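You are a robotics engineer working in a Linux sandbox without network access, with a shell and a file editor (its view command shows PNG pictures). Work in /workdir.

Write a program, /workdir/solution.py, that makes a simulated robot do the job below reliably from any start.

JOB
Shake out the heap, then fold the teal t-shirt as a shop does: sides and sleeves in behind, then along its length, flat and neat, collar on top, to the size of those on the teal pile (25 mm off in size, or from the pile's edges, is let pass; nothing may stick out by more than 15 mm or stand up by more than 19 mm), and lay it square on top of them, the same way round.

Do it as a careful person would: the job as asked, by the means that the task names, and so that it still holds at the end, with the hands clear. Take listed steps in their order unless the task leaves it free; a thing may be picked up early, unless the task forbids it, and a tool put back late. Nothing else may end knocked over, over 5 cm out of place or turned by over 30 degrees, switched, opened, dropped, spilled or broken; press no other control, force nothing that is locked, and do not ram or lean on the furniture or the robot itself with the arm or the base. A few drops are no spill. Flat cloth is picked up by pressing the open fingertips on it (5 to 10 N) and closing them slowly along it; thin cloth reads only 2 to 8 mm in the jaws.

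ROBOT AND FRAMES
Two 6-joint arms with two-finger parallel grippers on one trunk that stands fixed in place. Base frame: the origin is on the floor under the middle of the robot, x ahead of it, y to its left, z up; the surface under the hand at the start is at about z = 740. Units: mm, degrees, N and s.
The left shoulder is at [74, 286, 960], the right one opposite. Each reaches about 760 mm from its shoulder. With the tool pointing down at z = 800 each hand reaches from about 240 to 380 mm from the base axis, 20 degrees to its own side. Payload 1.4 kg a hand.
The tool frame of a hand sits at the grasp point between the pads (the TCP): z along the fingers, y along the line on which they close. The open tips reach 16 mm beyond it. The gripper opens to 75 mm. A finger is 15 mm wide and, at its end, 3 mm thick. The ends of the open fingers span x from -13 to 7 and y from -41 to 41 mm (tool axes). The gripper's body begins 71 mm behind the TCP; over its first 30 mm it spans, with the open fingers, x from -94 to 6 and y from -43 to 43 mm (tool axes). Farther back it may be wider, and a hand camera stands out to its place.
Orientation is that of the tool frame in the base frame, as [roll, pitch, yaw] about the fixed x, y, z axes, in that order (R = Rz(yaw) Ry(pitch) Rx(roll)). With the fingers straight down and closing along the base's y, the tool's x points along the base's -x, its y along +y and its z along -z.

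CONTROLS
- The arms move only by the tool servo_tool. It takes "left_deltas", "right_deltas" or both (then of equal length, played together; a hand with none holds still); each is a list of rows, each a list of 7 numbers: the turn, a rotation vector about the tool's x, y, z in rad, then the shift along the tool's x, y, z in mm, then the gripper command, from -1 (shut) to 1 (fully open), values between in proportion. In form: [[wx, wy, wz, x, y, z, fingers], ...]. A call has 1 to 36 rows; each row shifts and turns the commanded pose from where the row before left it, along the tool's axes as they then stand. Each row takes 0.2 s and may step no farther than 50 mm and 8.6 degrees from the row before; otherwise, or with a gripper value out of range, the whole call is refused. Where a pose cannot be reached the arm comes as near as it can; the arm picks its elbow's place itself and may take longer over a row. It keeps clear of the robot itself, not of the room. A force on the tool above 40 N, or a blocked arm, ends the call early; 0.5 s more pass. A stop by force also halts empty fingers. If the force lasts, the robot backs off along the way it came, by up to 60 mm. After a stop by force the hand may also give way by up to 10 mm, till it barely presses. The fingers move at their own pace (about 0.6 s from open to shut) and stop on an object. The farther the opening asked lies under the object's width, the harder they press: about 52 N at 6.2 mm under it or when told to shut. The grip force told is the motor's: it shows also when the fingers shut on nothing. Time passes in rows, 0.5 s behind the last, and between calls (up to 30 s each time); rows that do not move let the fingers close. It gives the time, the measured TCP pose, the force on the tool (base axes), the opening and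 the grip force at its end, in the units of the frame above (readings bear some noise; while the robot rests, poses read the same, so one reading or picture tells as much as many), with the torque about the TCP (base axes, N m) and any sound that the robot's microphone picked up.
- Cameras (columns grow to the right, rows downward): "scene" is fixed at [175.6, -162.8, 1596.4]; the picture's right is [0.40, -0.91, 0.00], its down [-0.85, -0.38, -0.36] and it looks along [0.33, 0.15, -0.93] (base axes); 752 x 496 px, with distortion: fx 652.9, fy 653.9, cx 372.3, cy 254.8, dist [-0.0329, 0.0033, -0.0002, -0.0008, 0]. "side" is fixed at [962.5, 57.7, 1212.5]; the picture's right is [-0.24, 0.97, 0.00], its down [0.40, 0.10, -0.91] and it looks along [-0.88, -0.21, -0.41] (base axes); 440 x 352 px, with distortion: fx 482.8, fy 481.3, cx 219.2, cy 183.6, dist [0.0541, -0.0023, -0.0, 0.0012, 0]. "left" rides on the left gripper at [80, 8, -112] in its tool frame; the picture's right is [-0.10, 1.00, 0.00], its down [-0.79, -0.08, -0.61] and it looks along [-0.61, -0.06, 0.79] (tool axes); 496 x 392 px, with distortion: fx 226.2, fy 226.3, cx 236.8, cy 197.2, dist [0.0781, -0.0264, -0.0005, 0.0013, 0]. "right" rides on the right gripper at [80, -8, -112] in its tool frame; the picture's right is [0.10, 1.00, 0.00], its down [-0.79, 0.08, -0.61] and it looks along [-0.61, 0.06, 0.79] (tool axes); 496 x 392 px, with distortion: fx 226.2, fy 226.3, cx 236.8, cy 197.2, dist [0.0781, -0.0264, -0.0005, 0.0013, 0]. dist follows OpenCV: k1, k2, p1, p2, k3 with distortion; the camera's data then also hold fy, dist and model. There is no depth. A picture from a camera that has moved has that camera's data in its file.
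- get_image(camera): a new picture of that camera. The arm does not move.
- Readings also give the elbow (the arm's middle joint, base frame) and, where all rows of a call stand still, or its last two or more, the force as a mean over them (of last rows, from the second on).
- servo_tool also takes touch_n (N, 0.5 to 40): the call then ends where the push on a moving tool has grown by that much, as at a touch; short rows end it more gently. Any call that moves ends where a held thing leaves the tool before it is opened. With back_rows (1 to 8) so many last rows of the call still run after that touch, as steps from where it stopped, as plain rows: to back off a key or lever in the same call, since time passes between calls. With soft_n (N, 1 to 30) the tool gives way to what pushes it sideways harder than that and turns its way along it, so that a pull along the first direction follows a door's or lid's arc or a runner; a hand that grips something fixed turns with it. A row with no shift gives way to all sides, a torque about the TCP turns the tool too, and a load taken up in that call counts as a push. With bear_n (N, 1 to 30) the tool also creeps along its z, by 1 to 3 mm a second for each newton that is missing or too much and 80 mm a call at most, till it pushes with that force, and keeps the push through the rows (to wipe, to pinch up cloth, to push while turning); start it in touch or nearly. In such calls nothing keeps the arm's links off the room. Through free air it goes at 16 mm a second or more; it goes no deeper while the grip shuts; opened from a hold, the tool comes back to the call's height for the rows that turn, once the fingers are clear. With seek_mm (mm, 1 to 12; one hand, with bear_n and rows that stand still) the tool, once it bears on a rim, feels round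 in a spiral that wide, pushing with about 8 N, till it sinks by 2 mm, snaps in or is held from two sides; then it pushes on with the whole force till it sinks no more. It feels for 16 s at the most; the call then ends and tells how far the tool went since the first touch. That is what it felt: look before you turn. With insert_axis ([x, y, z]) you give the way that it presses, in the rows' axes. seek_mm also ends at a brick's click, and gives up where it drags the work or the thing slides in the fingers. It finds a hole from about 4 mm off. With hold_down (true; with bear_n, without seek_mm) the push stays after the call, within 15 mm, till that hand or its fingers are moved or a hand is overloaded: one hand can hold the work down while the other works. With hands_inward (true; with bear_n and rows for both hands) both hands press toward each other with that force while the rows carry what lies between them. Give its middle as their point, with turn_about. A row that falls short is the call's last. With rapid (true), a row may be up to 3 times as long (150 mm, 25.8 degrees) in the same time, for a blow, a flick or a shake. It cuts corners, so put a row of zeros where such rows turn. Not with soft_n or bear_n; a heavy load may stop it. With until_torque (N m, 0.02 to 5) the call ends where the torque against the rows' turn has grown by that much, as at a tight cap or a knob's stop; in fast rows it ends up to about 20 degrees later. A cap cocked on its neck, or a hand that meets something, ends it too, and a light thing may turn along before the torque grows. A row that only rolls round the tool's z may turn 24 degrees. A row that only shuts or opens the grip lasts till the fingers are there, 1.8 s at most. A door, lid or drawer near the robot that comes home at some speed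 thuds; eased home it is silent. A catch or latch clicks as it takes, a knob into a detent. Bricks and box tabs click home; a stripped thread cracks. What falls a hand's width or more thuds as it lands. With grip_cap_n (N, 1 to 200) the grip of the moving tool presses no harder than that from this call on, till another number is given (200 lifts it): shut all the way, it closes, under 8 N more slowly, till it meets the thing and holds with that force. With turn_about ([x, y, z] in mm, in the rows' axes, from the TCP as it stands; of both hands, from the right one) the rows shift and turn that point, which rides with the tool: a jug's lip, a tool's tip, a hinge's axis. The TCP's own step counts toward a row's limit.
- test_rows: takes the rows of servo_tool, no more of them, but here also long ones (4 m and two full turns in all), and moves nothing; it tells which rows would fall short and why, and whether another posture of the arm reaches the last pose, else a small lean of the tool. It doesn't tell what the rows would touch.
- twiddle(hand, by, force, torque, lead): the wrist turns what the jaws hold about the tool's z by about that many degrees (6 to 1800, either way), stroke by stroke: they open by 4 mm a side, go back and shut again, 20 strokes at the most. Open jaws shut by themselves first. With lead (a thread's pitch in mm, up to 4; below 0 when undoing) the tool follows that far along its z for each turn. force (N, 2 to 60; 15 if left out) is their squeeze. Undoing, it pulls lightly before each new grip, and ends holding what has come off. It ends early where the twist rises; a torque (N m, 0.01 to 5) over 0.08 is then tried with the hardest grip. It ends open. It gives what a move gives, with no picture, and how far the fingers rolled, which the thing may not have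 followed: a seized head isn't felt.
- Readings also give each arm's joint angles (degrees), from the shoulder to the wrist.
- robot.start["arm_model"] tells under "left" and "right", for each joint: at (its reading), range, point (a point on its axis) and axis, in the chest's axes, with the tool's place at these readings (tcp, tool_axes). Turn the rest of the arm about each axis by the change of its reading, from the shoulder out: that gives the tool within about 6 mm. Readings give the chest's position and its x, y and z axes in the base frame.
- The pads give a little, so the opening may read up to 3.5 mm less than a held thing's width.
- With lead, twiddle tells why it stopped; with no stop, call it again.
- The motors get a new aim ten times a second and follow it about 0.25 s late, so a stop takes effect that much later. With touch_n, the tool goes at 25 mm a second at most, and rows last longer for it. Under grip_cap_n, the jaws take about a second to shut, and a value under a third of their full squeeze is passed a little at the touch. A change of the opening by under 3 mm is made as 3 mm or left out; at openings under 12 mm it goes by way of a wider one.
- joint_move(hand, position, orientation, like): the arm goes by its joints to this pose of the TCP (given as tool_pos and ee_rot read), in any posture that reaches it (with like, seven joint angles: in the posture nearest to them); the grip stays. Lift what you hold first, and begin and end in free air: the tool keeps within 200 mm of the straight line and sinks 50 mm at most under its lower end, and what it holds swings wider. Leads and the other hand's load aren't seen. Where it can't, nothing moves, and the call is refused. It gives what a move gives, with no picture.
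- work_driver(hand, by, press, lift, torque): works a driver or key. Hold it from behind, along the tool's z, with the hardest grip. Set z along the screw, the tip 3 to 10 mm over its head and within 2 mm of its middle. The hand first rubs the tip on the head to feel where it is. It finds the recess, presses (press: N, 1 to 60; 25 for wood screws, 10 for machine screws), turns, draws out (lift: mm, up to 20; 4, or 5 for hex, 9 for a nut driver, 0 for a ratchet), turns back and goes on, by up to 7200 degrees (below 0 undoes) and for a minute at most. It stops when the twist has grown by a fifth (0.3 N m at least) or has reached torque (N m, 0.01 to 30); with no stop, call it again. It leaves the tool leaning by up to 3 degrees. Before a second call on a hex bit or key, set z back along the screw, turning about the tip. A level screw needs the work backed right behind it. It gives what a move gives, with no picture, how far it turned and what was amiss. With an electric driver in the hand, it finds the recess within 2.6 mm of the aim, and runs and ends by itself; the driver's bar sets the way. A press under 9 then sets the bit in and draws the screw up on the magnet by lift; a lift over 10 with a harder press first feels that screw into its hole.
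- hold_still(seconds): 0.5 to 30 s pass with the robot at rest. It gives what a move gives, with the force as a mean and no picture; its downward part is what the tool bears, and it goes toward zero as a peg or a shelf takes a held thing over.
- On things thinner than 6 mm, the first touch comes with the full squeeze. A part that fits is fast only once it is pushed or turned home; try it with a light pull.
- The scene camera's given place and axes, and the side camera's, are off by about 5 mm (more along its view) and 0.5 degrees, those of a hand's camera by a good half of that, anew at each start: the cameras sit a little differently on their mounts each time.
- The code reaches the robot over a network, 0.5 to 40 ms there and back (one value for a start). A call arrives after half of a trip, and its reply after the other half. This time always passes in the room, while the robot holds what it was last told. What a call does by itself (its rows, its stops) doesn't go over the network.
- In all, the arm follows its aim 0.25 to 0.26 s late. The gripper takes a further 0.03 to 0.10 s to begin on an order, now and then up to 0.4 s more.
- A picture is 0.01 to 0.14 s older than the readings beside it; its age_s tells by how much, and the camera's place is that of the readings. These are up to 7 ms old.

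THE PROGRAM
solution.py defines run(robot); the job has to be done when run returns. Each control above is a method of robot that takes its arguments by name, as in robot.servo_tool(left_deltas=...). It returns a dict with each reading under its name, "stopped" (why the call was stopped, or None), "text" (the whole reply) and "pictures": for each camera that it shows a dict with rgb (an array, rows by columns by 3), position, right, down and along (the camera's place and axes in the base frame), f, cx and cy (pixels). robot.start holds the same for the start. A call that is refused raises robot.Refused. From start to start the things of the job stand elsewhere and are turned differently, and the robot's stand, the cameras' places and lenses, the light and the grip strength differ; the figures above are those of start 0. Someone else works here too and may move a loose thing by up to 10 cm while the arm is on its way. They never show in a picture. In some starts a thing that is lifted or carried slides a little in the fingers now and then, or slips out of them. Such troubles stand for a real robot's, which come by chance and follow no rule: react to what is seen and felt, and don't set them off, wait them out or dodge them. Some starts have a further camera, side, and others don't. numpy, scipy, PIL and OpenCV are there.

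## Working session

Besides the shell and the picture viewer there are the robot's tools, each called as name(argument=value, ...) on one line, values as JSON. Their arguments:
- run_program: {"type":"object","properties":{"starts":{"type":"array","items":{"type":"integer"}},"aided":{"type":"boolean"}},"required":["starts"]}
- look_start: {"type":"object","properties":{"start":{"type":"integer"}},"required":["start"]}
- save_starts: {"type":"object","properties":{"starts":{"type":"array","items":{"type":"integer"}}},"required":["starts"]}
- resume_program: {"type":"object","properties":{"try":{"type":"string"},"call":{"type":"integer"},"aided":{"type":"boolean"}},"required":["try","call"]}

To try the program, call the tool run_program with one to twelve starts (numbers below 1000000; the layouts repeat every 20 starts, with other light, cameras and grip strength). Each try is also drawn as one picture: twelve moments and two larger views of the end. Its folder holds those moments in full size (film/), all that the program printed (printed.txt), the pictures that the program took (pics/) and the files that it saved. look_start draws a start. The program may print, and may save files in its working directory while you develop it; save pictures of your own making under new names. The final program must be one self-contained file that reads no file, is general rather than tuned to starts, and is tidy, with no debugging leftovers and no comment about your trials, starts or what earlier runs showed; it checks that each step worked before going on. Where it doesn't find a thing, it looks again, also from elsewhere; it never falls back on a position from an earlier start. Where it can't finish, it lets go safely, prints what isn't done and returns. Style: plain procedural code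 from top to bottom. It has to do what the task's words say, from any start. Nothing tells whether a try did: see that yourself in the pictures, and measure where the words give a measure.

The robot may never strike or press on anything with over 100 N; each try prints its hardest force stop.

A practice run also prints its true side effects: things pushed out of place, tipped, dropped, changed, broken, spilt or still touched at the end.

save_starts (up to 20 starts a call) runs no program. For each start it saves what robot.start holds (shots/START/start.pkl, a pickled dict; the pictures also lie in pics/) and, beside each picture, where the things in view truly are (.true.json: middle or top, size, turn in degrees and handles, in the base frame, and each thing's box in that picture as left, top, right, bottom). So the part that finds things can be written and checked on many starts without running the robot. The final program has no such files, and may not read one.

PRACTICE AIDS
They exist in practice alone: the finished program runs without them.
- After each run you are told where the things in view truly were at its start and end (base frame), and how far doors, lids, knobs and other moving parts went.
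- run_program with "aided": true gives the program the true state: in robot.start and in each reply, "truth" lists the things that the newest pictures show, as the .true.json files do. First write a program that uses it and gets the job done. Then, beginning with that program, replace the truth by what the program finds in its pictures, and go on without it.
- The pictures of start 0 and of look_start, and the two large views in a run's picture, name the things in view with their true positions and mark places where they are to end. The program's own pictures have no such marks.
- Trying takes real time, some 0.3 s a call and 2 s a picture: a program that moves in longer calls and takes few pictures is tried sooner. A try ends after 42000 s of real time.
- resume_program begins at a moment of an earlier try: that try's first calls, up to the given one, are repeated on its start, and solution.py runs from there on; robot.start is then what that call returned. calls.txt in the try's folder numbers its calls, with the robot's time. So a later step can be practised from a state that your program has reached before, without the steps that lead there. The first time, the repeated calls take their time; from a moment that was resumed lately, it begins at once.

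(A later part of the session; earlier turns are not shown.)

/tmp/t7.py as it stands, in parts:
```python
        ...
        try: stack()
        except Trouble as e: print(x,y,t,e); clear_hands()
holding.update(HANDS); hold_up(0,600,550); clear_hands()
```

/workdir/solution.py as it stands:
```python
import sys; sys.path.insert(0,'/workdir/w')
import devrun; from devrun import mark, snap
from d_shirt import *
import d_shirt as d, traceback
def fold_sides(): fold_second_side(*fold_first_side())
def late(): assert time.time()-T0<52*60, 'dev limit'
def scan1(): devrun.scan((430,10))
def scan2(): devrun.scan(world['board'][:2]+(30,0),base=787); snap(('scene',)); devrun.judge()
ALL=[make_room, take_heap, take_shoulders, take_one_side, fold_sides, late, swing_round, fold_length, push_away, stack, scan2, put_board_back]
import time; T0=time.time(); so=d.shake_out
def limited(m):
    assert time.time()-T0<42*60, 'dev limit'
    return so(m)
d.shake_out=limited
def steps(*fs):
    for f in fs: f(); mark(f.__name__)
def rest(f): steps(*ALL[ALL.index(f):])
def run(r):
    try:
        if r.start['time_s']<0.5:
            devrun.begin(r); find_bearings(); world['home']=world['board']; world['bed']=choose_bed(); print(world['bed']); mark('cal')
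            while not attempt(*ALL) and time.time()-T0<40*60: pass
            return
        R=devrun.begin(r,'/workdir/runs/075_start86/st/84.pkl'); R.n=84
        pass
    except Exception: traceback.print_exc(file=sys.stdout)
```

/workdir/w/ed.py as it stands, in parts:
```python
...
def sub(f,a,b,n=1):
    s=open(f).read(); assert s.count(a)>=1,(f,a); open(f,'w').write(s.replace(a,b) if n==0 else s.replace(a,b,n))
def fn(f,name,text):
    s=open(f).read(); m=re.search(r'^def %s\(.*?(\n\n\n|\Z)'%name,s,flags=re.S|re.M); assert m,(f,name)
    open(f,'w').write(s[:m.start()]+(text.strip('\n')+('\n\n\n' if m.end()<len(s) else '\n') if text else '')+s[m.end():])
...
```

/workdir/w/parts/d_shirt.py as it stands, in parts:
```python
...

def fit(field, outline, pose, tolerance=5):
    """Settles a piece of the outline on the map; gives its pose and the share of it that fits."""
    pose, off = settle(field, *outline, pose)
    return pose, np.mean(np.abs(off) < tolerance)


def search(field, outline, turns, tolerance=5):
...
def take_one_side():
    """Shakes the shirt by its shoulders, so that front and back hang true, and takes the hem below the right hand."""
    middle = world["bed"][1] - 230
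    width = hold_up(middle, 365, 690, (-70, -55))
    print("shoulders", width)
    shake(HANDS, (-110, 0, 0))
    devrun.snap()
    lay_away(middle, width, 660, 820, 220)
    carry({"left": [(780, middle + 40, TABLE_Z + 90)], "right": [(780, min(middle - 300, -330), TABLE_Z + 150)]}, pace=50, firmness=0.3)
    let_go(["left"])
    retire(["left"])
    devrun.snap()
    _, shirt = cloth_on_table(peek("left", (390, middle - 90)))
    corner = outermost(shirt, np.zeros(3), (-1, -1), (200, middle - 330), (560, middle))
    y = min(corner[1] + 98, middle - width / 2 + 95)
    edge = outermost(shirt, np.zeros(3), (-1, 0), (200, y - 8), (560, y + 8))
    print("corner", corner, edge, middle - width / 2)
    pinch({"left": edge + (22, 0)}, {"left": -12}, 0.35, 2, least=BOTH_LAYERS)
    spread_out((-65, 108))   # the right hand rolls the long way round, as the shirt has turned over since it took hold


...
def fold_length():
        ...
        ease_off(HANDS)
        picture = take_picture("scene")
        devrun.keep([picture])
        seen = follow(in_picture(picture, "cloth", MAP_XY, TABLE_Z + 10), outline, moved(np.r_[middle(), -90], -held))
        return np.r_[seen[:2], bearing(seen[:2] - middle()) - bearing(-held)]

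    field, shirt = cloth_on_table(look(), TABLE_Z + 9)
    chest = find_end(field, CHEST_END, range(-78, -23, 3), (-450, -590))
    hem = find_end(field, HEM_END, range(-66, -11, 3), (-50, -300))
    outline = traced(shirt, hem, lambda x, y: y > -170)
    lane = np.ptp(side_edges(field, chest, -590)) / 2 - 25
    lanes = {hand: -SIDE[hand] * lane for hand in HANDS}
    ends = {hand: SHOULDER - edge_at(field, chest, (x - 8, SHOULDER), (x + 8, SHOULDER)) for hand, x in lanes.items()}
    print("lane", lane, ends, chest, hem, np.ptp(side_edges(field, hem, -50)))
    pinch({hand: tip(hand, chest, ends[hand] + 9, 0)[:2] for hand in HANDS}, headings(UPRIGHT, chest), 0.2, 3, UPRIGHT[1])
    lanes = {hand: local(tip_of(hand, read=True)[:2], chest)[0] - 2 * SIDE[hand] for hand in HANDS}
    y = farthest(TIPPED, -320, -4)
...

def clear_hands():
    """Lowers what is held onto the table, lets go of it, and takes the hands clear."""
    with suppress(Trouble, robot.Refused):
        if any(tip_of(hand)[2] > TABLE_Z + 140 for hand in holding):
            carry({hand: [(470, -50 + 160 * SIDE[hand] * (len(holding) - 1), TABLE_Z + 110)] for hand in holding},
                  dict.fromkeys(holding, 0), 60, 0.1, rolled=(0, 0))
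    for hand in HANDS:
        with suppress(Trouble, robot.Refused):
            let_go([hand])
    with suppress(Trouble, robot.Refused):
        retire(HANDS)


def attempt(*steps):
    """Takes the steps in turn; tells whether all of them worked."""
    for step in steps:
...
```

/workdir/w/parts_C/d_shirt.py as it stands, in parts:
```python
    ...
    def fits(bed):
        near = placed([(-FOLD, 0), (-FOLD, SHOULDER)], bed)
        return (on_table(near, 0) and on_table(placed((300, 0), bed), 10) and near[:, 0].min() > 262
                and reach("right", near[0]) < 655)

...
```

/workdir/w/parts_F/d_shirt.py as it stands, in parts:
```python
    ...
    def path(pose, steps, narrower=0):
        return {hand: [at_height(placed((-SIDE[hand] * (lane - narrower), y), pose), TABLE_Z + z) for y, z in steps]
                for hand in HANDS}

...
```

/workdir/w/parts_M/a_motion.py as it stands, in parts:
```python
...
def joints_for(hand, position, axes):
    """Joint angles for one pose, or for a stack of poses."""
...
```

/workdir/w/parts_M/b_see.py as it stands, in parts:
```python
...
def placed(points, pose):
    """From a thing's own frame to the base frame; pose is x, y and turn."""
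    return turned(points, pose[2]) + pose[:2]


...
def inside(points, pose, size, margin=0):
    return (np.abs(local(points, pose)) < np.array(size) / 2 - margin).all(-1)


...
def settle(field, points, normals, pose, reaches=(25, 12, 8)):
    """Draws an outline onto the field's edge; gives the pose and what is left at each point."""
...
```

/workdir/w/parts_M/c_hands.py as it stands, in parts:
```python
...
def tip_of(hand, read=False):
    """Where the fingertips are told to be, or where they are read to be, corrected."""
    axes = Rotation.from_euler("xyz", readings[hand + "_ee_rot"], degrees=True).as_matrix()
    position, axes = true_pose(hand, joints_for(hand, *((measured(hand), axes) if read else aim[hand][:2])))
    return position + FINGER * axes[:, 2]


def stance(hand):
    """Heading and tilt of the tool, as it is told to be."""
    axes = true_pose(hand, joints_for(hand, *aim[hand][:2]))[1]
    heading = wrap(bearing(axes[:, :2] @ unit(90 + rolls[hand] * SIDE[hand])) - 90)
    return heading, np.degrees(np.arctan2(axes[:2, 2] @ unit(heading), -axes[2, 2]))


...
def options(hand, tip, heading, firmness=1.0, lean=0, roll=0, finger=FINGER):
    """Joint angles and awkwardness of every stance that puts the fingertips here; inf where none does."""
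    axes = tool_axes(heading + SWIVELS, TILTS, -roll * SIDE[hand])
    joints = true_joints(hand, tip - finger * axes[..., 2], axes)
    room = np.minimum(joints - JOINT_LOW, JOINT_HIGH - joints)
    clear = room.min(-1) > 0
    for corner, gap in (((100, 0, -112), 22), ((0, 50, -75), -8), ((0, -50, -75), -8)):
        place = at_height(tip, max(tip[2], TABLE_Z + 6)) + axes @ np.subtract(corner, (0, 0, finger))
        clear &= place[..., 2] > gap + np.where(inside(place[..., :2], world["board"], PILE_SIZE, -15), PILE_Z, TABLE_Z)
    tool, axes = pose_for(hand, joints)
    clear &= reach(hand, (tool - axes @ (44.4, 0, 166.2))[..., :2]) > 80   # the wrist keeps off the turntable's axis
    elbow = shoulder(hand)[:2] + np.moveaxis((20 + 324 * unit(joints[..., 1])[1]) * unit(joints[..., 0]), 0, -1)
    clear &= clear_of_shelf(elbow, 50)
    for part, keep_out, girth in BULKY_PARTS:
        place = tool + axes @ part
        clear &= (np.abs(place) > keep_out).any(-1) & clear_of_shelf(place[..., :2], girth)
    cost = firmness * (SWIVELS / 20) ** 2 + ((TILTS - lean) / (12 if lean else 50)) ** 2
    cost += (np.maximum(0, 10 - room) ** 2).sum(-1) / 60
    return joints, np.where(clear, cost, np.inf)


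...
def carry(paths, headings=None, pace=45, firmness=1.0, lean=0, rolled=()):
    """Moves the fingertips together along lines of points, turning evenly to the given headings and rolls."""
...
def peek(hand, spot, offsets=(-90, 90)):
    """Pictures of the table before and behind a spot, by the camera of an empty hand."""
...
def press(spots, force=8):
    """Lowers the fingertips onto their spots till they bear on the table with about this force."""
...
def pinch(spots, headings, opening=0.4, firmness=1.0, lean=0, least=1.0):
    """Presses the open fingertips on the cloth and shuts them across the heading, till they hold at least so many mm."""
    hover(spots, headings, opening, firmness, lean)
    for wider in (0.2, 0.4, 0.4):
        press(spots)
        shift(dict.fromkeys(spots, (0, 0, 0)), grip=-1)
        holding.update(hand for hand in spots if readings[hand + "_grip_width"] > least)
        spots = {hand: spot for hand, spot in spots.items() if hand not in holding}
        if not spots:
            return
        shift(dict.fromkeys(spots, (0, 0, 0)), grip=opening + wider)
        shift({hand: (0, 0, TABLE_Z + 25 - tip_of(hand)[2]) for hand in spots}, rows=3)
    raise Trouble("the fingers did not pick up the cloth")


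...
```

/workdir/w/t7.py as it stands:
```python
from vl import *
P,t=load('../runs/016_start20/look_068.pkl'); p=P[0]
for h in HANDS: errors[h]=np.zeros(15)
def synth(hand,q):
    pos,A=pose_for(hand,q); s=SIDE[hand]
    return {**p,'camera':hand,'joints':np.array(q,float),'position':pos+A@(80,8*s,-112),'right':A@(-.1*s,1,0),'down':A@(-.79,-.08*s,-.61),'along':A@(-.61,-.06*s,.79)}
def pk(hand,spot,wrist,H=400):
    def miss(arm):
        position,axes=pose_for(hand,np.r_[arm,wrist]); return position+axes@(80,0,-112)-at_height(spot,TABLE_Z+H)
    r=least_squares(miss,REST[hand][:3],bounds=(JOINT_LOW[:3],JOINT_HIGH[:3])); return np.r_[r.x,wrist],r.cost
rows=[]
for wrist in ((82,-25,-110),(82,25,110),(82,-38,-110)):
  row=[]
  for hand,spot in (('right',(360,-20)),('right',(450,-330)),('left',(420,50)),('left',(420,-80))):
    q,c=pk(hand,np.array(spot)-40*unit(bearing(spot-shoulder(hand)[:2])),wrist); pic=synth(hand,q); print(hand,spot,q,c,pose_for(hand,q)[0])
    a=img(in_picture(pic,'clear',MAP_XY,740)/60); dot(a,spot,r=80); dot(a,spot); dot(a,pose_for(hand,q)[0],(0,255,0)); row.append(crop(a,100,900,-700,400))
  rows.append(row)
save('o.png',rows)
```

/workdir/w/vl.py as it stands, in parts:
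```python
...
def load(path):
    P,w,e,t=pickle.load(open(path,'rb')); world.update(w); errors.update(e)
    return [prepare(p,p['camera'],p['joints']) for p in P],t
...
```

```bash
cd /workdir; cat > /tmp/q.py <<'E'
import sys,pickle; sys.path[:0]=['/workdir/w','/workdir/w/parts']
from d_shirt import *
np.set_printoptions(precision=0,suppress=True,linewidth=200)
for n in (56,59,100,103):
    S=pickle.load(open(f'/workdir/runs/079_start133/st/{n}.pkl','rb')); aim.update(S['aim']); world.update(S['world']); errors.update(S['errors']); readings.update(S['readings'])
    h='left'; j=joints_for(h,*aim[h][:2]); p,a=aim[h][:2]
    print(n,j,stance(h),'tcp',p,'wrist',p-a@(44.4,0,166.2),'body',p+a@(-44,0,-100),'cam',p+a@(80,0,-112),'elbow',readings['left_elbow'], 'low body', p+a@(-94,0,-71))
E
python3 /tmp/q.py; grep -n "" runs/079_start133/log.txt | sed -n 140,330p | grep -v "    T \[\[" | cut -c1-220; cat w/caps.py
```

```text
56 [ -49.   84.   37.   44.  -45. -107.] (np.float64(57.170206319536135), np.float64(-48.00000000000001)) tcp [ 334. -232.  760.] wrist [ 420. -108.  842.] body [ 393. -148.  797.] cam [ 343. -206.  895.] elbow [243.1, 94.2, 1026.1] low body [ 404. -139.  741.]
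59 [ -49.   85.   42.   37.  -45. -107.] (np.float64(57.169843915427634), np.float64(-48.000218591986524)) tcp [ 327. -225.  729.] wrist [ 413. -100.  811.] body [ 387. -141.  765.] cam [ 337. -199.  863.] elbow [248.1, 91.9, 1000.9] low body [ 397. -132.  709.]
100 [-64.  77.  38.  32.  37. -36.] (np.float64(-11.575660180335262), np.float64(48.00000000000003)) tcp [ 399. -218.  764.] wrist [ 306. -208.  908.] body [ 354. -216.  863.] cam [ 267. -184.  780.] elbow [169.0, 55.8, 1052.8] low body [ 407. -232.  881.]
103 [-64.  76.  53.  18.  37. -35.] (np.float64(-11.57634561240721), np.float64(48.00226741875191)) tcp [ 391. -200.  708.] wrist [ 298. -190.  852.] body [ 346. -198.  807.] cam [ 259. -166.  724.] elbow [174.9, 52.0, 1034.0] low body [ 399. -214.  825.]
140:#106 9r 137.1s 1  |l 442,322,1292 e-3,-3,-1 F-2,-2,-4 w2.6 |r 426,-260,1292 e-6,5,-5 F3,1,3 w2.9
141:#107 9r 137.8s 1  |l 440,342,1294 e-4,-4,1 F-1,-0,-4 w2.6 |r 425,-281,1292 e-7,5,-5 F2,1,3 w2.9
142:#108 9r 138.6s 1  |l 440,361,1293 e-5,-6,0 F1,-1,1 w2.6 |r 424,-302,1291 e-7,4,-6 F1,2,-2 w2.9
143:#109 8r 139.5s 1  |l 438,380,1292 e-7,-7,-1 F1,-1,1 w2.6 |r 423,-321,1293 e-9,5,-5 F0,2,-1 w2.9
144:#110 8r 140.3s 1  |l 438,398,1286 e-6,-8,-6 F2,-1,2 w2.6 |r 421,-336,1294 e-11,9,-3 F1,2,2 w2.9
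145:#111 7r 141.0s 1  |l 437,409,1291 e-7,-13,-0 F1,-2,1 w2.6 |r 422,-349,1295 e-10,11,-3 F-1,4,-3 w2.9
146:#112 6r 141.8s 1  |l 438,418,1291 e-5,-17,-1 F-0,-4,-2 w2.6 |r 422,-357,1295 e-10,15,-3 F-2,4,-4 w2.9
147:diagonal 771.8263290199568
148:#113 28r 144.8s 12R  |l 437,417,1281 e-7,-18,-11 F-0,-1,0 w2.6 |r 424,-359,1289 e-8,14,-9 F1,1,0 w2.9
150:lay 290 490 771.8263290199568
151:lay 725 75 771.8263290199568
152:#114 13r 146.3s 5  |l 278,413,1237 e-4,-13,3 F2,-2,-0 w2.6 |r 266,-351,1241 e-9,13,3 F0,3,1 w2.9
154:#115 27r 149.3s 11R  |l 711,406,826 e-3,-16,8 F-7,-3,0 w2.9 |r 706,-356,836 e-9,10,7 F-4,2,0 w2.9
156:#116 15r 150.8s 1  |r 706,-350,836 e-9,15,7 F-0,1,-0 w40.6
157:#117 13r 152.2s 4  |r 706,-361,939 e-7,4,-14 F-1,0,-1 w40.6
159:#118 23r 154.7s 10R  |r 177,-98,1030 e-6,2,1 F2,1,1 w0.0
161:#120 12r 156.1s 4R  |r 374,-101,1042 e-8,-2,4 F-3,-2,-3 w0.0
163:PEEK 121
165:sleeve [907.8 254.3 -46. ] 0.6831683168316832
166:#122 9r 157.2s 1  |l 712,411,828 e-2,-12,9 F-3,-1,0 w41.6
167:#123 1r 158.7s 4  |l 714,418,944 e-1,-5,3 F7,2,0 w41.6
168:#124 2r 160.8s 8R  |l 336,256,1113 e1,-5,2 F2,-0,2 w41.6 |r 333,-299,1116 e-4,1,5 F1,1,2 w0.0
169:neck [914.1 245.8 -47. ] 0.9347826086956522 [-3.2 -2.1]
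170:#125 3r 163.2s 9R  |l 339,-12,832 e-3,-4,9 F-1,0,-0 w50.6 |r 580,-293,832 e-3,-2,10 F-3,-1,1 w50.2
171:#126 3r 164.2s 2  |l 339,-14,780 e-2,-6,10 F-0,-1,1 w50.6 |r 582,-291,778 e-1,-1,9 F-1,-1,0 w50.2
172:#127 9r 165.3s 3  |l 339,-10,761 e-0,-10,21 F1,-3,9 w50.6 |r 583,-293,757 e7,-3,23 F3,2,5 w50.2
173:#128 7r 166.0s 1  |l 339,-10,761 e-0,-10,21 F1,-3,8 w50.6 |r 582,-294,756 e11,-3,31 F2,2,8 w50.2
174:#129 65r 171.5s 1  |l 345,-4,761 e6,-4,21 F2,-0,9 w2.6 |r 585,-292,756 e14,-2,31 F1,-0,6 w3.8
175:MARK take_shoulders 129 12:49:34
177:    board [543.0, -582.0, 744.0] 2.0 [ 539.9 -583.8    2.3]
178:#130 37r 175.2s 15R  |l 438,234,1432 e-8,-4,1 F-2,0,-4 w2.6 |r 424,-123,1426 e-6,4,-5 F-2,-1,-4 w3.8
180:#131 7r 175.9s 1  |l 445,251,1424 e-1,-9,-8 F2,-2,4 w2.6 |r 427,-138,1423 e-3,10,-8 F2,2,3 w3.8
181:#132 6r 176.7s 1  |l 447,262,1426 e2,-13,-6 F1,-3,3 w2.6 |r 428,-147,1420 e-1,16,-11 F2,3,3 w3.8
182:shoulders 406.94829162938805
183:#133 20r 178.8s 8R  |l 455,259,1415 e9,-16,-16 F1,-2,-0 w2.6 |r 430,-150,1418 e0,14,-13 F0,1,-1 w3.8
185:lay 290 660 406.94829162938805
186:lay 820 220 406.94829162938805
187:#135 14r 180.6s 5  |l 281,253,1407 e-2,-11,-0 F1,-1,1 w2.6 |r 270,-144,1395 e-2,11,-3 F1,1,0 w3.8
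189:#136 24r 183.5s 11R  |l 804,256,966 e-5,-12,6 F-4,-1,0 w2.6 |r 797,-146,967 e-7,8,-0 F-0,1,-1 w3.8
191:#137 14r 185.1s 5R  |l 764,86,841 e-5,-13,10 F-3,0,1 w2.6 |r 758,-320,880 e-9,12,-20 F4,2,-0 w3.5
193:#138 12r 186.2s 1  |l 764,92,840 e-4,-6,10 F0,-0,-0 w41.6
194:#139 11r 187.4s 3  |l 762,95,938 e-7,-3,-2 F2,-1,-1 w41.6
196:#140 24r 189.9s 10R  |l 331,257,1110 e-3,-4,-1 F-0,-1,-1 w41.6
198:#142 13r 191.2s 5R  |l 142,-13,1016 e8,2,7 F3,3,-1 w0.0
199:   !! left hand out of reach, approached as far as the arm can: row 4 (row 4: the arm would meet the robot's body; short by 9.0 mm and 1.0 degrees)
201:#143 7r 191.9s 1  |l 142,-13,1015 e8,2,6 F4,2,1 w0.0
202:   !! left hand out of reach, approached as far as the arm can: row 1 (row 1: the arm would meet the robot's body; short by 10.0 mm and 1.0 degrees)
203:#145 13r 193.3s 4R  |l 318,-31,1009 e-7,-1,-7 F-2,3,-2 w0.0
205:PEEK 146
207:corner [ 350.1 -136.2] [349.6 -49.6] -143.47414581469403
208:#147 14r 194.8s 4R  |l 366,-50,821 e-6,-4,-1 F1,-1,0 w50.9
210:#148 8r 195.7s 2  |l 363,-48,770 e-8,-2,1 F-2,1,2 w50.9
212:#149 11r 196.8s 3  |l 367,-48,760 e-6,-9,24 F0,-1,13 w50.9
214:#150 7r 197.5s 1  |l 368,-49,761 e-9,-5,16 F-4,2,8 w50.9
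215:#151 49r 203.0s 1  |l 371,-49,760 e-6,-6,16 F-0,1,7 w2.6
216:#152 10r 204.2s 1  |l 374,-56,761 e-2,-13,17 F1,-2,7 w57.9
217:#153 10r 205.3s 3  |l 364,-42,763 e-12,1,-14 F2,-1,-0 w58.2
219:#154 11r 206.4s 3  |l 370,-48,760 e-8,-7,24 F0,-3,13 w58.2
221:#155 8r 207.1s 1  |l 370,-48,761 e-12,-2,13 F-3,3,6 w58.2
222:#156 22r 209.2s 1  |l 375,-50,761 e-7,-4,13 F-0,0,8 w2.6
223:#157 10r 210.3s 1  |l 377,-56,762 e-5,-10,14 F-2,-2,8 w65.3
224:#158 10r 211.5s 3  |l 369,-45,762 e-14,1,-14 F0,-1,-0 w65.6
226:#159 11r 212.6s 3  |l 373,-49,760 e-8,-7,24 F-0,-1,14 w65.6
228:#160 6r 213.3s 1  |l 374,-48,761 e-11,-1,12 F-4,3,5 w65.6
229:#161 20r 215.4s 1  |l 380,-51,761 e-6,-3,12 F-2,-1,6 w2.2
230:#162 11r 216.5s 1  |l 382,-56,762 e-3,-9,12 F-2,-1,7 w65.0
231:#163 12r 217.8s 3  |l 374,-46,763 e-12,2,-13 F-2,2,1 w65.3
233:take_one_side: the fingers did not pick up the cloth
234:#164 19r 219.6s 7R  |r 544,-132,869 e85,-83,8 F3,1,0 w3.5
235:   !! right hand out of reach, approached as far as the arm can: row 6 (row 6: the arm would meet the other arm; short by 61.0 mm and 9.0 degrees)
237:#165 13r 220.9s 1  |l 374,-45,763 e-12,2,-13 F0,-1,0 w40.3
238:#166 7r 221.7s 5  |l 374,-45,763 e-13,4,-188 F-0,-0,-0 w40.3
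239:   !! left hand out of reach, approached as far as the arm can: row 1 (row 1: the arm would meet the other arm; short by 35.0 mm and 0.0 degrees)
241:#167 9r 222.6s 1  |r 543,-132,868 e-1,1,-0 F1,0,-1 w41.6
242:#168 14r 223.7s 3R  |r 544,-132,950 e-1,2,-2 F-1,-0,-1 w41.6
243:#169 11r 225.8s 8R  |l 328,260,1120 e-6,-1,9 F1,-0,2 w40.3 |r 333,-295,1116 e-4,5,5 F-1,0,-2 w41.6
244:room [ 530.3 -609.     0. ] 664.9461692409864
245:MARK make_room 169 12:58:04
247:    board [543.0, -582.0, 744.0] 2.0 [ 539.9 -583.8    2.3]
248:#170 3r 228.2s 9R  |l 465,170,1043 e-6,1,10 F-1,-1,-0 w0.0 |r 347,-112,1104 e-4,3,5 F-0,-2,0 w0.0
249:#173 4r 231.8s 15R  |l 368,89,1206 e-2,-1,1 F0,1,-2 w0.0 |r 437,-518,1093 e-7,2,6 F-0,0,-1 w0.0
250:#176 3r 234.0s 8R  |l 331,261,1119 e-3,-0,7 F1,-1,1 w0.0 |r 336,-294,1111 e-1,6,0 F2,-1,2 w0.0
251:LOOK 176
253:#178 2r 235.7s 5R  |l 467,273,840 e5,-3,18 F-1,0,2 w52.8
254:#179 2r 236.6s 2  |l 469,272,784 e8,-4,13 F-0,-0,0 w52.8
255:#180 9r 237.8s 3  |l 459,275,757 e8,-4,16 F1,2,6 w52.8
256:#181 23r 239.3s 1  |l 462,273,757 e11,-6,17 F0,-0,5 w2.9
257:MARK take_heap 181 12:58:53
259:    board [543.0, -582.0, 744.0] 2.0 [ 539.9 -583.8    2.3]
260:#182 20r 240.2s 2  |r 336,-294,1111 e-1,6,0 F1,-1,1 w0.0
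262:#183 89r 246.4s 28R  |l 426,-192,775 e5,1,13 F-3,5,0 w2.9
264:#184 14r 247.4s 1  |l 426,-194,774 e6,-1,12 F-0,1,0 w41.0
265:#185 19r 248.9s 5  |l 422,-192,938 e1,1,-7 F-1,3,-2 w41.0
266:#186 4r 251.2s 9R  |l 331,259,1117 e-4,-3,6 F0,-1,-1 w41.0
267:#187 3r 253.6s 9R  |l 464,168,1041 e-6,-1,7 F-4,-1,-0 w0.0 |r 348,-113,1108 e-3,2,8 F1,-0,0 w0.0
268:#190 5r 257.2s 15R  |l 366,89,1208 e-4,-1,3 F-0,0,-2 w0.0 |r 441,-519,1097 e-3,1,10 F-0,-0,-0 w0.0
269:#193 3r 259.4s 8R  |l 333,260,1118 e-1,-2,6 F2,-0,2 w0.0 |r 334,-296,1116 e-3,4,5 F3,0,2 w0.0
270:LOOK 193
272:#195 2r 261.1s 5R  |r 435,-204,835 e2,4,12 F-0,0,1 w52.2
273:#196 4r 262.1s 2  |r 436,-203,782 e3,5,11 F-1,-0,-0 w52.2
274:#197 14r 263.2s 3  |r 434,-205,760 e7,7,19 F3,1,7 w52.2
275:#198 20r 264.5s 1  |r 433,-203,759 e5,10,18 F0,-0,5 w3.2
276:#199 14r 265.4s 2  |l 333,260,1118 e-1,-2,6 F1,-1,1 w0.0
278:#200 44r 269.0s 15R  |r 358,-107,1519 e0,4,-7 F-0,0,-3 w3.2
280:#201 23r 271.2s 8R  |r 355,-102,1513 e-3,9,-12 F-0,2,1 w3.2
282:#202 29r 274.2s 12  |r 411,-440,1223 e-2,9,-4 F2,-1,3 w3.2
284:#203 18r 275.8s 5R  |l 147,-24,1018 e-1,1,9 F0,1,-0 w0.0
286:#205 16r 277.1s 4R  |l 340,-36,1027 e-1,4,12 F-0,-1,0 w0.0
288:PEEK 206
290:#207 18r 278.8s 5R  |l 435,-183,831 e3,-2,15 F1,-1,1 w52.8
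292:#208 11r 279.7s 2  |l 435,-183,779 e4,-3,15 F0,0,0 w52.8
294:#209 15r 280.8s 3  |l 440,-190,762 e18,-20,39 F-2,1,5 w52.8
296:#210 10r 281.5s 1  |l 440,-194,760 e23,-30,51 F1,-1,8 w52.8
297:#211 20r 282.8s 1  |l 442,-195,760 e24,-31,52 F0,-0,5 w3.5
298:#212 46r 286.4s 14R  |l 438,284,1294 e-7,-5,0 F0,-2,-3 w3.2 |r 428,-223,1293 e-3,7,-4 F-1,-0,-0 w3.2
300:#213 9r 287.1s 1  |l 438,301,1294 e-7,-6,1 F1,-2,0 w3.2 |r 428,-241,1295 e-4,7,-2 F2,1,4 w3.2
301:#214 9r 287.8s 1  |l 436,319,1295 e-8,-7,2 F-1,-2,-4 w3.2 |r 429,-257,1294 e-3,9,-3 F0,1,-0 w3.2
302:#215 11r 288.8s 1  |l 435,336,1295 e-9,-7,2 F-2,-2,-5 w3.2 |r 430,-274,1295 e-2,9,-2 F2,1,4 w3.2
303:#216 8r 289.5s 1  |l 436,352,1295 e-8,-8,2 F-2,-2,-4 w3.2 |r 431,-292,1294 e-1,8,-3 F1,1,2 w3.2
304:#217 7r 290.2s 1  |l 437,370,1295 e-7,-7,2 F-1,-2,-2 w3.2 |r 430,-307,1295 e-1,9,-2 F2,3,3 w3.2
305:#218 8r 291.0s 1  |l 439,385,1290 e-5,-9,-2 F1,-2,2 w3.2 |r 429,-322,1296 e-2,11,-2 F1,3,-0 w3.2
306:#219 9r 291.7s 1  |l 435,396,1298 e-9,-13,6 F-2,-3,-5 w3.2 |r 427,-333,1300 e-5,15,3 F1,4,0 w3.2
307:#220 8r 292.4s 1  |l 436,403,1296 e-8,-16,4 F-1,-4,-4 w3.2 |r 427,-340,1299 e-5,18,2 F-0,3,-2 w3.2
308:diagonal 739.6484327316867
309:#221 38r 295.4s 12R  |l 434,402,1293 e-10,-17,1 F1,-1,2 w3.5 |r 428,-344,1296 e-4,13,-2 F-1,2,-2 w3.2
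311:lay 290 490 739.6484327316867
312:lay 725 75 739.6484327316867
313:#222 18r 297.0s 5  |l 279,400,1237 e-3,-10,3 F0,-3,1 w3.5 |r 269,-336,1240 e-6,12,2 F1,2,1 w3.2
315:#223 33r 299.9s 11R  |l 712,396,834 e-2,-10,15 F-8,-3,1 w3.5 |r 708,-337,836 e-7,12,7 F-6,2,0 w3.2
317:#224 13r 300.8s 1  |r 710,-343,837 e-5,7,9 F-3,0,-0 w41.0
318:#225 20r 302.1s 4  |r 712,-345,951 e-0,5,-2 F6,-1,1 w41.0
320:#226 35r 304.6s 10R  |r 184,-99,1031 e0,1,2 F1,1,0 w0.0
322:#228 21r 306.0s 4R  |r 386,-101,1041 e4,-2,3 F0,-0,-0 w0.0
324:PEEK 229
326:sleeve [1190.4  377.8  -57.8] 0.43564356435643564
327:#230 23r 307.6s 4R  |r 344,-296,1122 e7,4,10 F1,1,2 w0.0
329:#231 83r 314.0s 29R  |l 426,-191,777 e5,2,14 F3,-3,-1 w3.2
import sys; sys.path[:0]=['/workdir/w','/workdir/w/parts']
from c_hands import *
NAMES=['upper','fore','link','wrist','body','finger','cam']
def segs(hand,q):
    turn,lift,elbow,wp=np.radians(q[:4]); out=np.array([np.cos(turn),np.sin(turn),0]); d=lambda a:np.sin(a)*out+np.cos(a)*UP
    s=shoulder(hand)+20*out; e=s+264*d(lift); w1=e+252.3*d(lift+elbow-np.radians(13.76)); w2=w1+74*d(lift+elbow+wp)
    p,A=pose_for(hand,np.array(q,float)); T=lambda *v:p+A@np.array(v,float)
    return np.array([(s,e),(e,w1),(w1,w2),(w2,T(-44,0,-100)),(T(-80,0,-85),T(-5,0,-85)),(T(-20,0,-70),T(0,0,10)),(T(-10,0,-112),T(80,8*SIDE[hand],-112))])
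def dists(ql,qr):
    t=np.linspace(0,1,13)[:,None]; L,R=[s[:,None,0]*(1-t)+s[:,None,1]*t for s in (segs('left',ql),segs('right',qr))]
    return np.linalg.norm(L[:,None,:,None]-R[None,:,None,:],axis=-1).min((2,3))
RAD=np.full(7,55.)
try: RAD=np.load('/workdir/w/rad.npy')
except Exception: pass
def clearance(ql,qr):
    D=dists(ql,qr)-RAD[:,None]-RAD; i=np.unravel_index(D.argmin(),D.shape); return D[i],NAMES[i[0]],NAMES[i[1]]
```

```bash
cd /workdir; cat w/ed.py; cat w/ft.py | head -60; cat > /tmp/e.py <<'E'
import sys; sys.path.insert(0,'/workdir/w')
from ed import *
sub(C,"for corner, gap in (((100, 0, -112), 22), ((0, 50, -75), -8), ((0, -50, -75), -8)):","for corner, gap in (((100, 0, -112), 22), ((-94, 0, -71), 18), ((0, 50, -75), -8), ((0, -50, -75), -8)):")
sub(C,"""    for wider in (0.2, 0.4, 0.4):
        press(spots)""","""    for wider in (0.15, 0.3, 0.3):
        press(spots)""")
sub(C,"""        if not spots:
            return
""","""        if not spots:
            return
        least = max(1.0, least - 0.35)
""")
sub(D,"peek(\"left\", (390, middle - 90))","peek(\"left\", (405, middle - 90))")
fn(D,'fit','''def fit(field, outline, pose, tolerance=5):
    """Settles a piece of the outline on the map; gives its pose and the share of it that fits."""
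    pose, off = settle(field, *outline, pose)
    borne = inside(placed(outline[0], pose), world["table"], TABLE_SIZE, 10)
    return pose, np.mean(borne & (np.abs(off) < tolerance)) / max(borne.mean(), 0.7)
''')
sub(D,"range(-66, -11, 3), (-50, -300))","range(-66, -11, 3), (-90, -300))")
fn(D,'clear_hands','''def clear_hands():
    """Takes empty hands out of the way, then lowers what is held onto the table and lets go of it."""
    def withdraw(hands):
        for step in (let_go, retire):
            for hand in hands:
                with suppress(Trouble, robot.Refused):
                    step([hand])

    withdraw([hand for hand in HANDS if hand not in holding])
    with suppress(Trouble, robot.Refused):
        if any(tip_of(hand)[2] > TABLE_Z + 140 for hand in holding):
            carry({hand: [(470, -50 + 160 * SIDE[hand] * (len(holding) - 1), TABLE_Z + 110)] for hand in holding},
                  dict.fromkeys(holding, 0), 60, 0.1, rolled=(0, 0))
    withdraw(sorted(holding))
''')
E
python3 /tmp/e.py; python3 w/ft.py 069_start46/st/94 "$(cat /tmp/t4.py)" | tail -20; python3 w/ft.py 077_start130/st/116 "$(cat /tmp/t6.py)" | tail -40; cat /tmp/t4.py /tmp/t6.py /tmp/t7.py
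```

```text
import re
def sub(f,a,b,n=1):
    s=open(f).read(); assert s.count(a)>=1,(f,a); open(f,'w').write(s.replace(a,b) if n==0 else s.replace(a,b,n))
def fn(f,name,text):
    s=open(f).read(); m=re.search(r'^def %s\(.*?(\n\n\n|\Z)'%name,s,flags=re.S|re.M); assert m,(f,name)
    open(f,'w').write(s[:m.start()]+(text.strip('\n')+('\n\n\n' if m.end()<len(s) else '\n') if text else '')+s[m.end():])
A,B,C,D=['/workdir/w/parts/'+n+'.py' for n in('a_motion','b_see','c_hands','d_shirt')]
"""ft.py state 'code': run code on the fake robot"""
import sys,pickle,types; sys.path[:0]=['/workdir/w','/workdir/w/parts']
import fake, devrun
from d_shirt import *
import d_shirt as d
def setup(st):
    global r
    S=pickle.load(open(f'/workdir/runs/{st}.pkl','rb')); world.update(S['world']); errors.update(S['errors'])
    r=fake.Fake(); devrun.setall('robot',r); readings.update(r.start); devrun.MODS[2].devrun=d.devrun=types.SimpleNamespace(snap=lambda *a:print({h:(tip_of(h),joints_for(h,*aim[h][:2])) for h in HANDS}))
    for h in HANDS: aim[h]=[None,None,1.0]; adopt_measured(h)
def pics(f):
    P,W,E,T=pickle.load(open(f'/workdir/runs/{f}.pkl','rb')); return [prepare(p,p['camera'],p['joints']) for p in P]
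if __name__=='__main__': setup(sys.argv[1]); exec(sys.argv[2])
diagonal 731.0
lay 290 490 615
lay 725 75 615
sleeve [1010.6  267.1  -51.1] 0.9801980198019802
neck [992.7 283.  -49. ] 0.8260869565217391 [0.9 1.4]
pinch
    (array([410.9,  59. , 720.2]), array([-46.,   3.])) (array([ 636.2, -245.2,  722.1]), array([63., 48.]))
shoulders 400.00000000000244
    (array([ 450. ,  242.5, 1430. ]), array([-5., 90.])) (array([ 450. , -122.5, 1430. ]), array([ 5., 96.]))
lay 290 660 400.00000000000244
lay 820 220 400.00000000000244
    (array([ 339.7,  262.3, 1093.5]), array([61.7,  8.1])) (array([ 780., -330.,  890.]), array([20., 72.]))
corner [ 380. -170.] [380. -72.] -140.00000000000122
pinch
    (array([394.5, -63.9, 715.6]), array([-12.,  15.])) (array([ 780., -330.,  890.]), array([20., 72.]))
side 600.0000000000014
    (array([ 450.,  254., 1320.]), array([ 0., 66.])) (array([ 450., -311., 1320.]), array([ 0., 60.]))
lay 290 540 600.0000000000014
lay 795 45 600.0000000000014
    (array([795. , 279.5, 785. ]), array([ 0., 54.])) (array([ 795. , -336.5,  785. ]), array([ 0., 63.]))
    (array([433. , 268.1, 748. ]), array([-89.6,  -0. ])) (array([ 351. , -227.9,  748. ]), array([107.2,   0. ]))
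    (array([644.6, 260.1, 760. ]), array([-1.8, 15. ])) (array([ 688.7, -240.7,  760. ]), array([-16.8,  36. ]))
    (array([689.6, 260.1, 940. ]), array([-1.8, 33. ])) (array([ 713.7, -240.7,  940. ]), array([-11.8,  48. ]))
end [789.2 278.5 -43. ] 0.7647058823529411
end [761.9 270.8 -33.6] 0.75
lane 117.75 {'left': -646.5, 'right': -642.5} [823.8 242.7 -48.3] [770.  262.7 -40.6] 258.5
    (array([318.3, -34.5, 792. ]), array([-48.3,  24. ])) (array([ 480.8, -217.2,  792. ]), array([116.7,  18. ]))
    (array([463.9, 103.7, 794. ]), array([ 2.4, 39. ])) (array([649.5, -55.4, 794. ]), array([76.4, 45. ]))
    (array([463.9, 103.7, 736. ]), array([ 7.4, 39. ])) (array([649.5, -55.4, 736. ]), array([76.4, 45. ]))
    (array([358. , 159.3, 735. ]), array([-94.,  30.])) (array([341. , -84.6, 735. ]), array([81., 30.]))
follow [669.5  30.6 -90. ] [769.3 125.9 -89.6] 1.0
stroke {'left': -128.9561259983651, 'right': 115.55039078071681} -320.0 [630.1  99.5 -40.6] [684.5  45.6 -87.4] 68.0
    (array([508.8, 166.7, 802. ]), array([-44.4,  39. ])) (array([519.9, -77.5, 802. ]), array([49.6, 39. ]))
    (array([716.5, 176.2, 860. ]), array([-26.4,  66. ])) (array([727.7, -68. , 860. ]), array([31.6, 66. ]))
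    (array([746.5, 177.6, 765. ]), array([-26.4,  66. ])) (array([757.7, -66.7, 765. ]), array([31.6, 66. ]))
packet [334.1  12.2  -0.9] [368.3 311.2] [282.0, 294.0, 310.0, 266.5]
    (array([373.1, 136.6, 741. ]), array([-60.9,  63. ])) (array([ 369.1, -113.4,  741. ]), array([59.1, 63. ]))
    (array([375.7, 108.5, 741. ]), array([-60.9,  63. ])) (array([372.5, -85.4, 741. ]), array([59.1, 63. ]))
grips {'left': array([ 34., 111., 724.]), 'right': array([  34., -111.,  724.])}
    (array([369.9, 122.6, 730. ]), array([-60.9,  63. ])) (array([366.3, -99.3, 730. ]), array([59.1, 63. ]))
    (array([660.8, 117.9, 730. ]), array([-60.9,  63. ])) (array([ 657.1, -104.1,  730. ]), array([59.1, 63. ]))
    (array([660.8, 117.9, 730. ]), array([-60.9,  63. ])) (array([ 648. , -173.9,  784. ]), array([59.1, 63. ]))
    (array([660.8, 117.9, 730. ]), array([-60.9,  63. ])) (array([662.4, -89.2, 722. ]), array([54.1, 51. ]))
    (array([653.9, 188. , 784. ]), array([-60.9,  63. ])) (array([662.4, -89.2, 722. ]), array([54.1, 51. ]))
    (array([653.9, 188. , 784. ]), array([-60.9,  63. ])) (array([662.4, -89.2, 784. ]), array([54.1, 48. ]))
    (array([ 414. ,  208.5, 1004. ]), array([-60.,  39.])) (array([ 414. , -193.5, 1004. ]), array([60., 33.]))
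packet [599.5  35.3  -5.4] [365.4 312.6] [273.0, 294.5, 310.0, 264.5]
[383.5  32.3  -0. ]
follow [599.5  35.3  -5.4] [600.   36.9  -5.8] 0.967479674796748
    (array([649. , 153.1, 741. ]), array([-65.8,  63. ])) (array([624.6, -86.7, 741. ]), array([54.2, 57. ]))
    (array([649.1, 124.9, 741. ]), array([-65.8,  63. ])) (array([630.5, -59.2, 741. ]), array([54.2, 57. ]))
grips {'left': array([ 34. , 106.5, 724. ]), 'right': array([  34. , -106.5,  724. ])}
    (array([634.8, 142.4, 809. ]), array([-65.8,  63. ])) (array([612.9, -73.5, 809. ]), array([54.2, 60. ]))
    (array([406.7, 143.6, 799. ]), array([-60.7,  63. ])) (array([404. , -73.4, 799. ]), array([59.3, 60. ]))
    (array([236.7, 145.7, 786. ]), array([-80.7,  27. ])) (array([234. , -71.3, 786. ]), array([69.3, 30. ]))
    (array([236.7, 145.7, 786. ]), array([-80.7,  27. ])) (array([ 225.2, -139.2,  836. ]), array([74.3, 27. ]))
    (array([236.7, 145.7, 786. ]), array([-80.7,  27. ])) (array([239.2, -54.4, 774. ]), array([69.3, 24. ]))
    (array([229.5, 213.8, 836. ]), array([-75.7,  27. ])) (array([239.2, -54.4, 774. ]), array([69.3, 24. ]))
    (array([229.5, 213.8, 836. ]), array([-75.7,  27. ])) (array([239.2, -54.4, 836. ]), array([69.3, 27. ]))
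    (array([ 414. ,  234.1, 1004. ]), array([-70.,  27.])) (array([ 414. , -158.9, 1004. ]), array([70., 27.]))
d.devrun.keep=lambda *a:0; d.devrun.snap=lambda *a:print('   ',*[(tip_of(h),np.array(stance(h))) for h in HANDS])
pi=d.pinch
def pin(*a,**k): pi(*a,**k); print('pinch'); d.devrun.snap()
d.pinch=pin; se=d.search
for f in '073_start81/look_162 073_start81/look_207 066_start40/look_076 074_start97/look_076 076_start115/look_077 076_start102/look_075 072_start92/look_087'.split():
    print('=====',f)
    W,E=pickle.load(open(f'runs/{f}.pkl','rb'))[1:3]; world.update(W); errors.update(E); holding.clear(); holding.update(HANDS); world['bed']=choose_bed(); m=world['bed'][1]-230
    d.look=d.peek=lambda *a:pics(f); d.pull_taut=lambda:gap(); d.shake_out=lambda m:hold_up(m,630,550)*0+731; la=lay_away; d.lay_away=lambda m,l,*a:la(m,min(l,615),*a)
    take_shoulders()
    d.pull_taut=lambda:gap()+35; om=d.outermost; d.outermost=lambda s,p,w,lo,hi:np.array([380,m-230 if w[1] else lo[1]+8])
    if '76' not in f[:4]: take_one_side()
    d.outermost=om
import glob,re,c_hands
d.devrun.keep=lambda *a:0; V=1
d.devrun.snap=lambda *a:V and print('   ',*[(tip_of(h),np.array(stance(h))) for h in HANDS])
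W0,E0=pickle.load(open('runs/077_start130/look_123.pkl','rb'))[1:3]
def setw(f): W,E=pickle.load(open(f'runs/{f}.pkl','rb'))[1:3]; world.update(W); errors.update(E); holding.clear(); d.look=lambda *a:pics(f)
setw('077_start130/look_123'); ca=d.carry
def car(*a,**k): ca(*a,**k); d.devrun.snap()
d.carry=car
fold_second_side(*fold_first_side()); d.carry=ca
setw('077_start130/look_154'); d.take_picture=lambda c:pics('077_start130/look_175')[0]; fo=d.follow
d.follow=lambda f,o,p:(fo(f,o,p),p+(15,15,0))[1]
fold_length(); d.follow=fo
setw('077_start130/look_226'); push_away()
setw('077_start130/look_257'); d.move_board=lambda g:(print(g),setw('077_start130/look_300')); stack()
d.devrun.keep=lambda *a:0; d.devrun.snap=lambda *a:0
for f in '077_start130/look_257','077_start124/look_076':
  W,E=pickle.load(open(f'runs/{f}.pkl','rb'))[1:3]; world.update(W); errors.update(E)
  for x in (385,409):
    for y in (-70,0,70):
      for t in (-6,6):
        holding.clear(); d.look=lambda:0; d.find_board=lambda p:0; d.move_board=lambda g:0; d.cloth_on_table=lambda *a:(0,0); d.follow=lambda a,b,p:p
        d.find_packet=lambda p:(np.array([625.,y,t]),280,0); world['board']=np.array([x,y,t*1.])
        try: stack()
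        except Trouble as e: print(x,y,t,e); clear_hands()
holding.update(HANDS); hold_up(0,600,550); clear_hands()
```

```bash
cd /workdir; cp -r w/parts w/parts_N; python3 w/mk.py 075_start86 84 'pass'
```

```text
(no output)
```

run_program(starts=[148,156], aided=true)

```text
start 148: the program ran to its end; ended at 359 s after 263 calls; force stops 0; side effects: shirt board was pushed out of place; shop shirt is still touched; picture: runs/080_start148/film.png
truly, at the start (base frame, mm): teal t-shirt middle [458.0, -81.0, 784.0], its own corners (two of the hem, then the upper outer ends) [[463.0, -175.0, 744.0], [440.0, -70.0, 742.0], [581.0, -164.0, 752.0], [396.0, -148.0, 741.0]], the middle of its top edge [492.0, 28.0, 745.0], 12% lying open; folded teal t-shirt middle [398.0, -516.0, 777.0], turned -96.0 degrees; folded teal t-shirt middle [404.0, -522.0, 758.0], turned -98.0 degrees; shirt board middle [406.0, -521.0, 744.0], turned -97.0 degrees
truly, at the end (base frame, mm): teal t-shirt middle [453.0, -402.0, 908.0], its own corners (two of the hem, then the upper outer ends) [[397.0, -458.0, 750.0], [413.0, -153.0, 743.0], [471.0, -408.0, 741.0], [440.0, -392.0, 1303.0]], the middle of its top edge [479.0, -508.0, 970.0], 14% lying open
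truly, parts that move: smoked cupboard door turns from 0 (shut) to 110 (open) degrees: 0 at the start, 0 to 0 on the way, 0 at the end

start 156: the program ran to its end; ended at 407 s after 336 calls; force stops 0; side effects: shirt board was pushed out of place; picture: runs/080_start156/film.png
truly, at the start (base frame, mm): teal t-shirt middle [531.0, -40.0, 784.0], its own corners (two of the hem, then the upper outer ends) [[519.0, 53.0, 744.0], [550.0, -50.0, 742.0], [402.0, 34.0, 752.0], [587.0, 31.0, 741.0]], the middle of its top edge [504.0, -151.0, 745.0], 12% lying open
truly, at the end (base frame, mm): teal t-shirt middle [384.0, 32.0, 799.0], its own corners (two of the hem, then the upper outer ends) [[503.0, 78.0, 795.0], [490.0, -43.0, 793.0], [460.0, 77.0, 800.0], [438.0, 36.0, 792.0]], the middle of its top edge [572.0, 7.0, 777.0], 29% lying open; folded teal t-shirt middle [378.0, 28.0, 777.0], turned -93.0 degrees; folded teal t-shirt middle [405.0, 19.0, 758.0], turned -96.0 degrees
```

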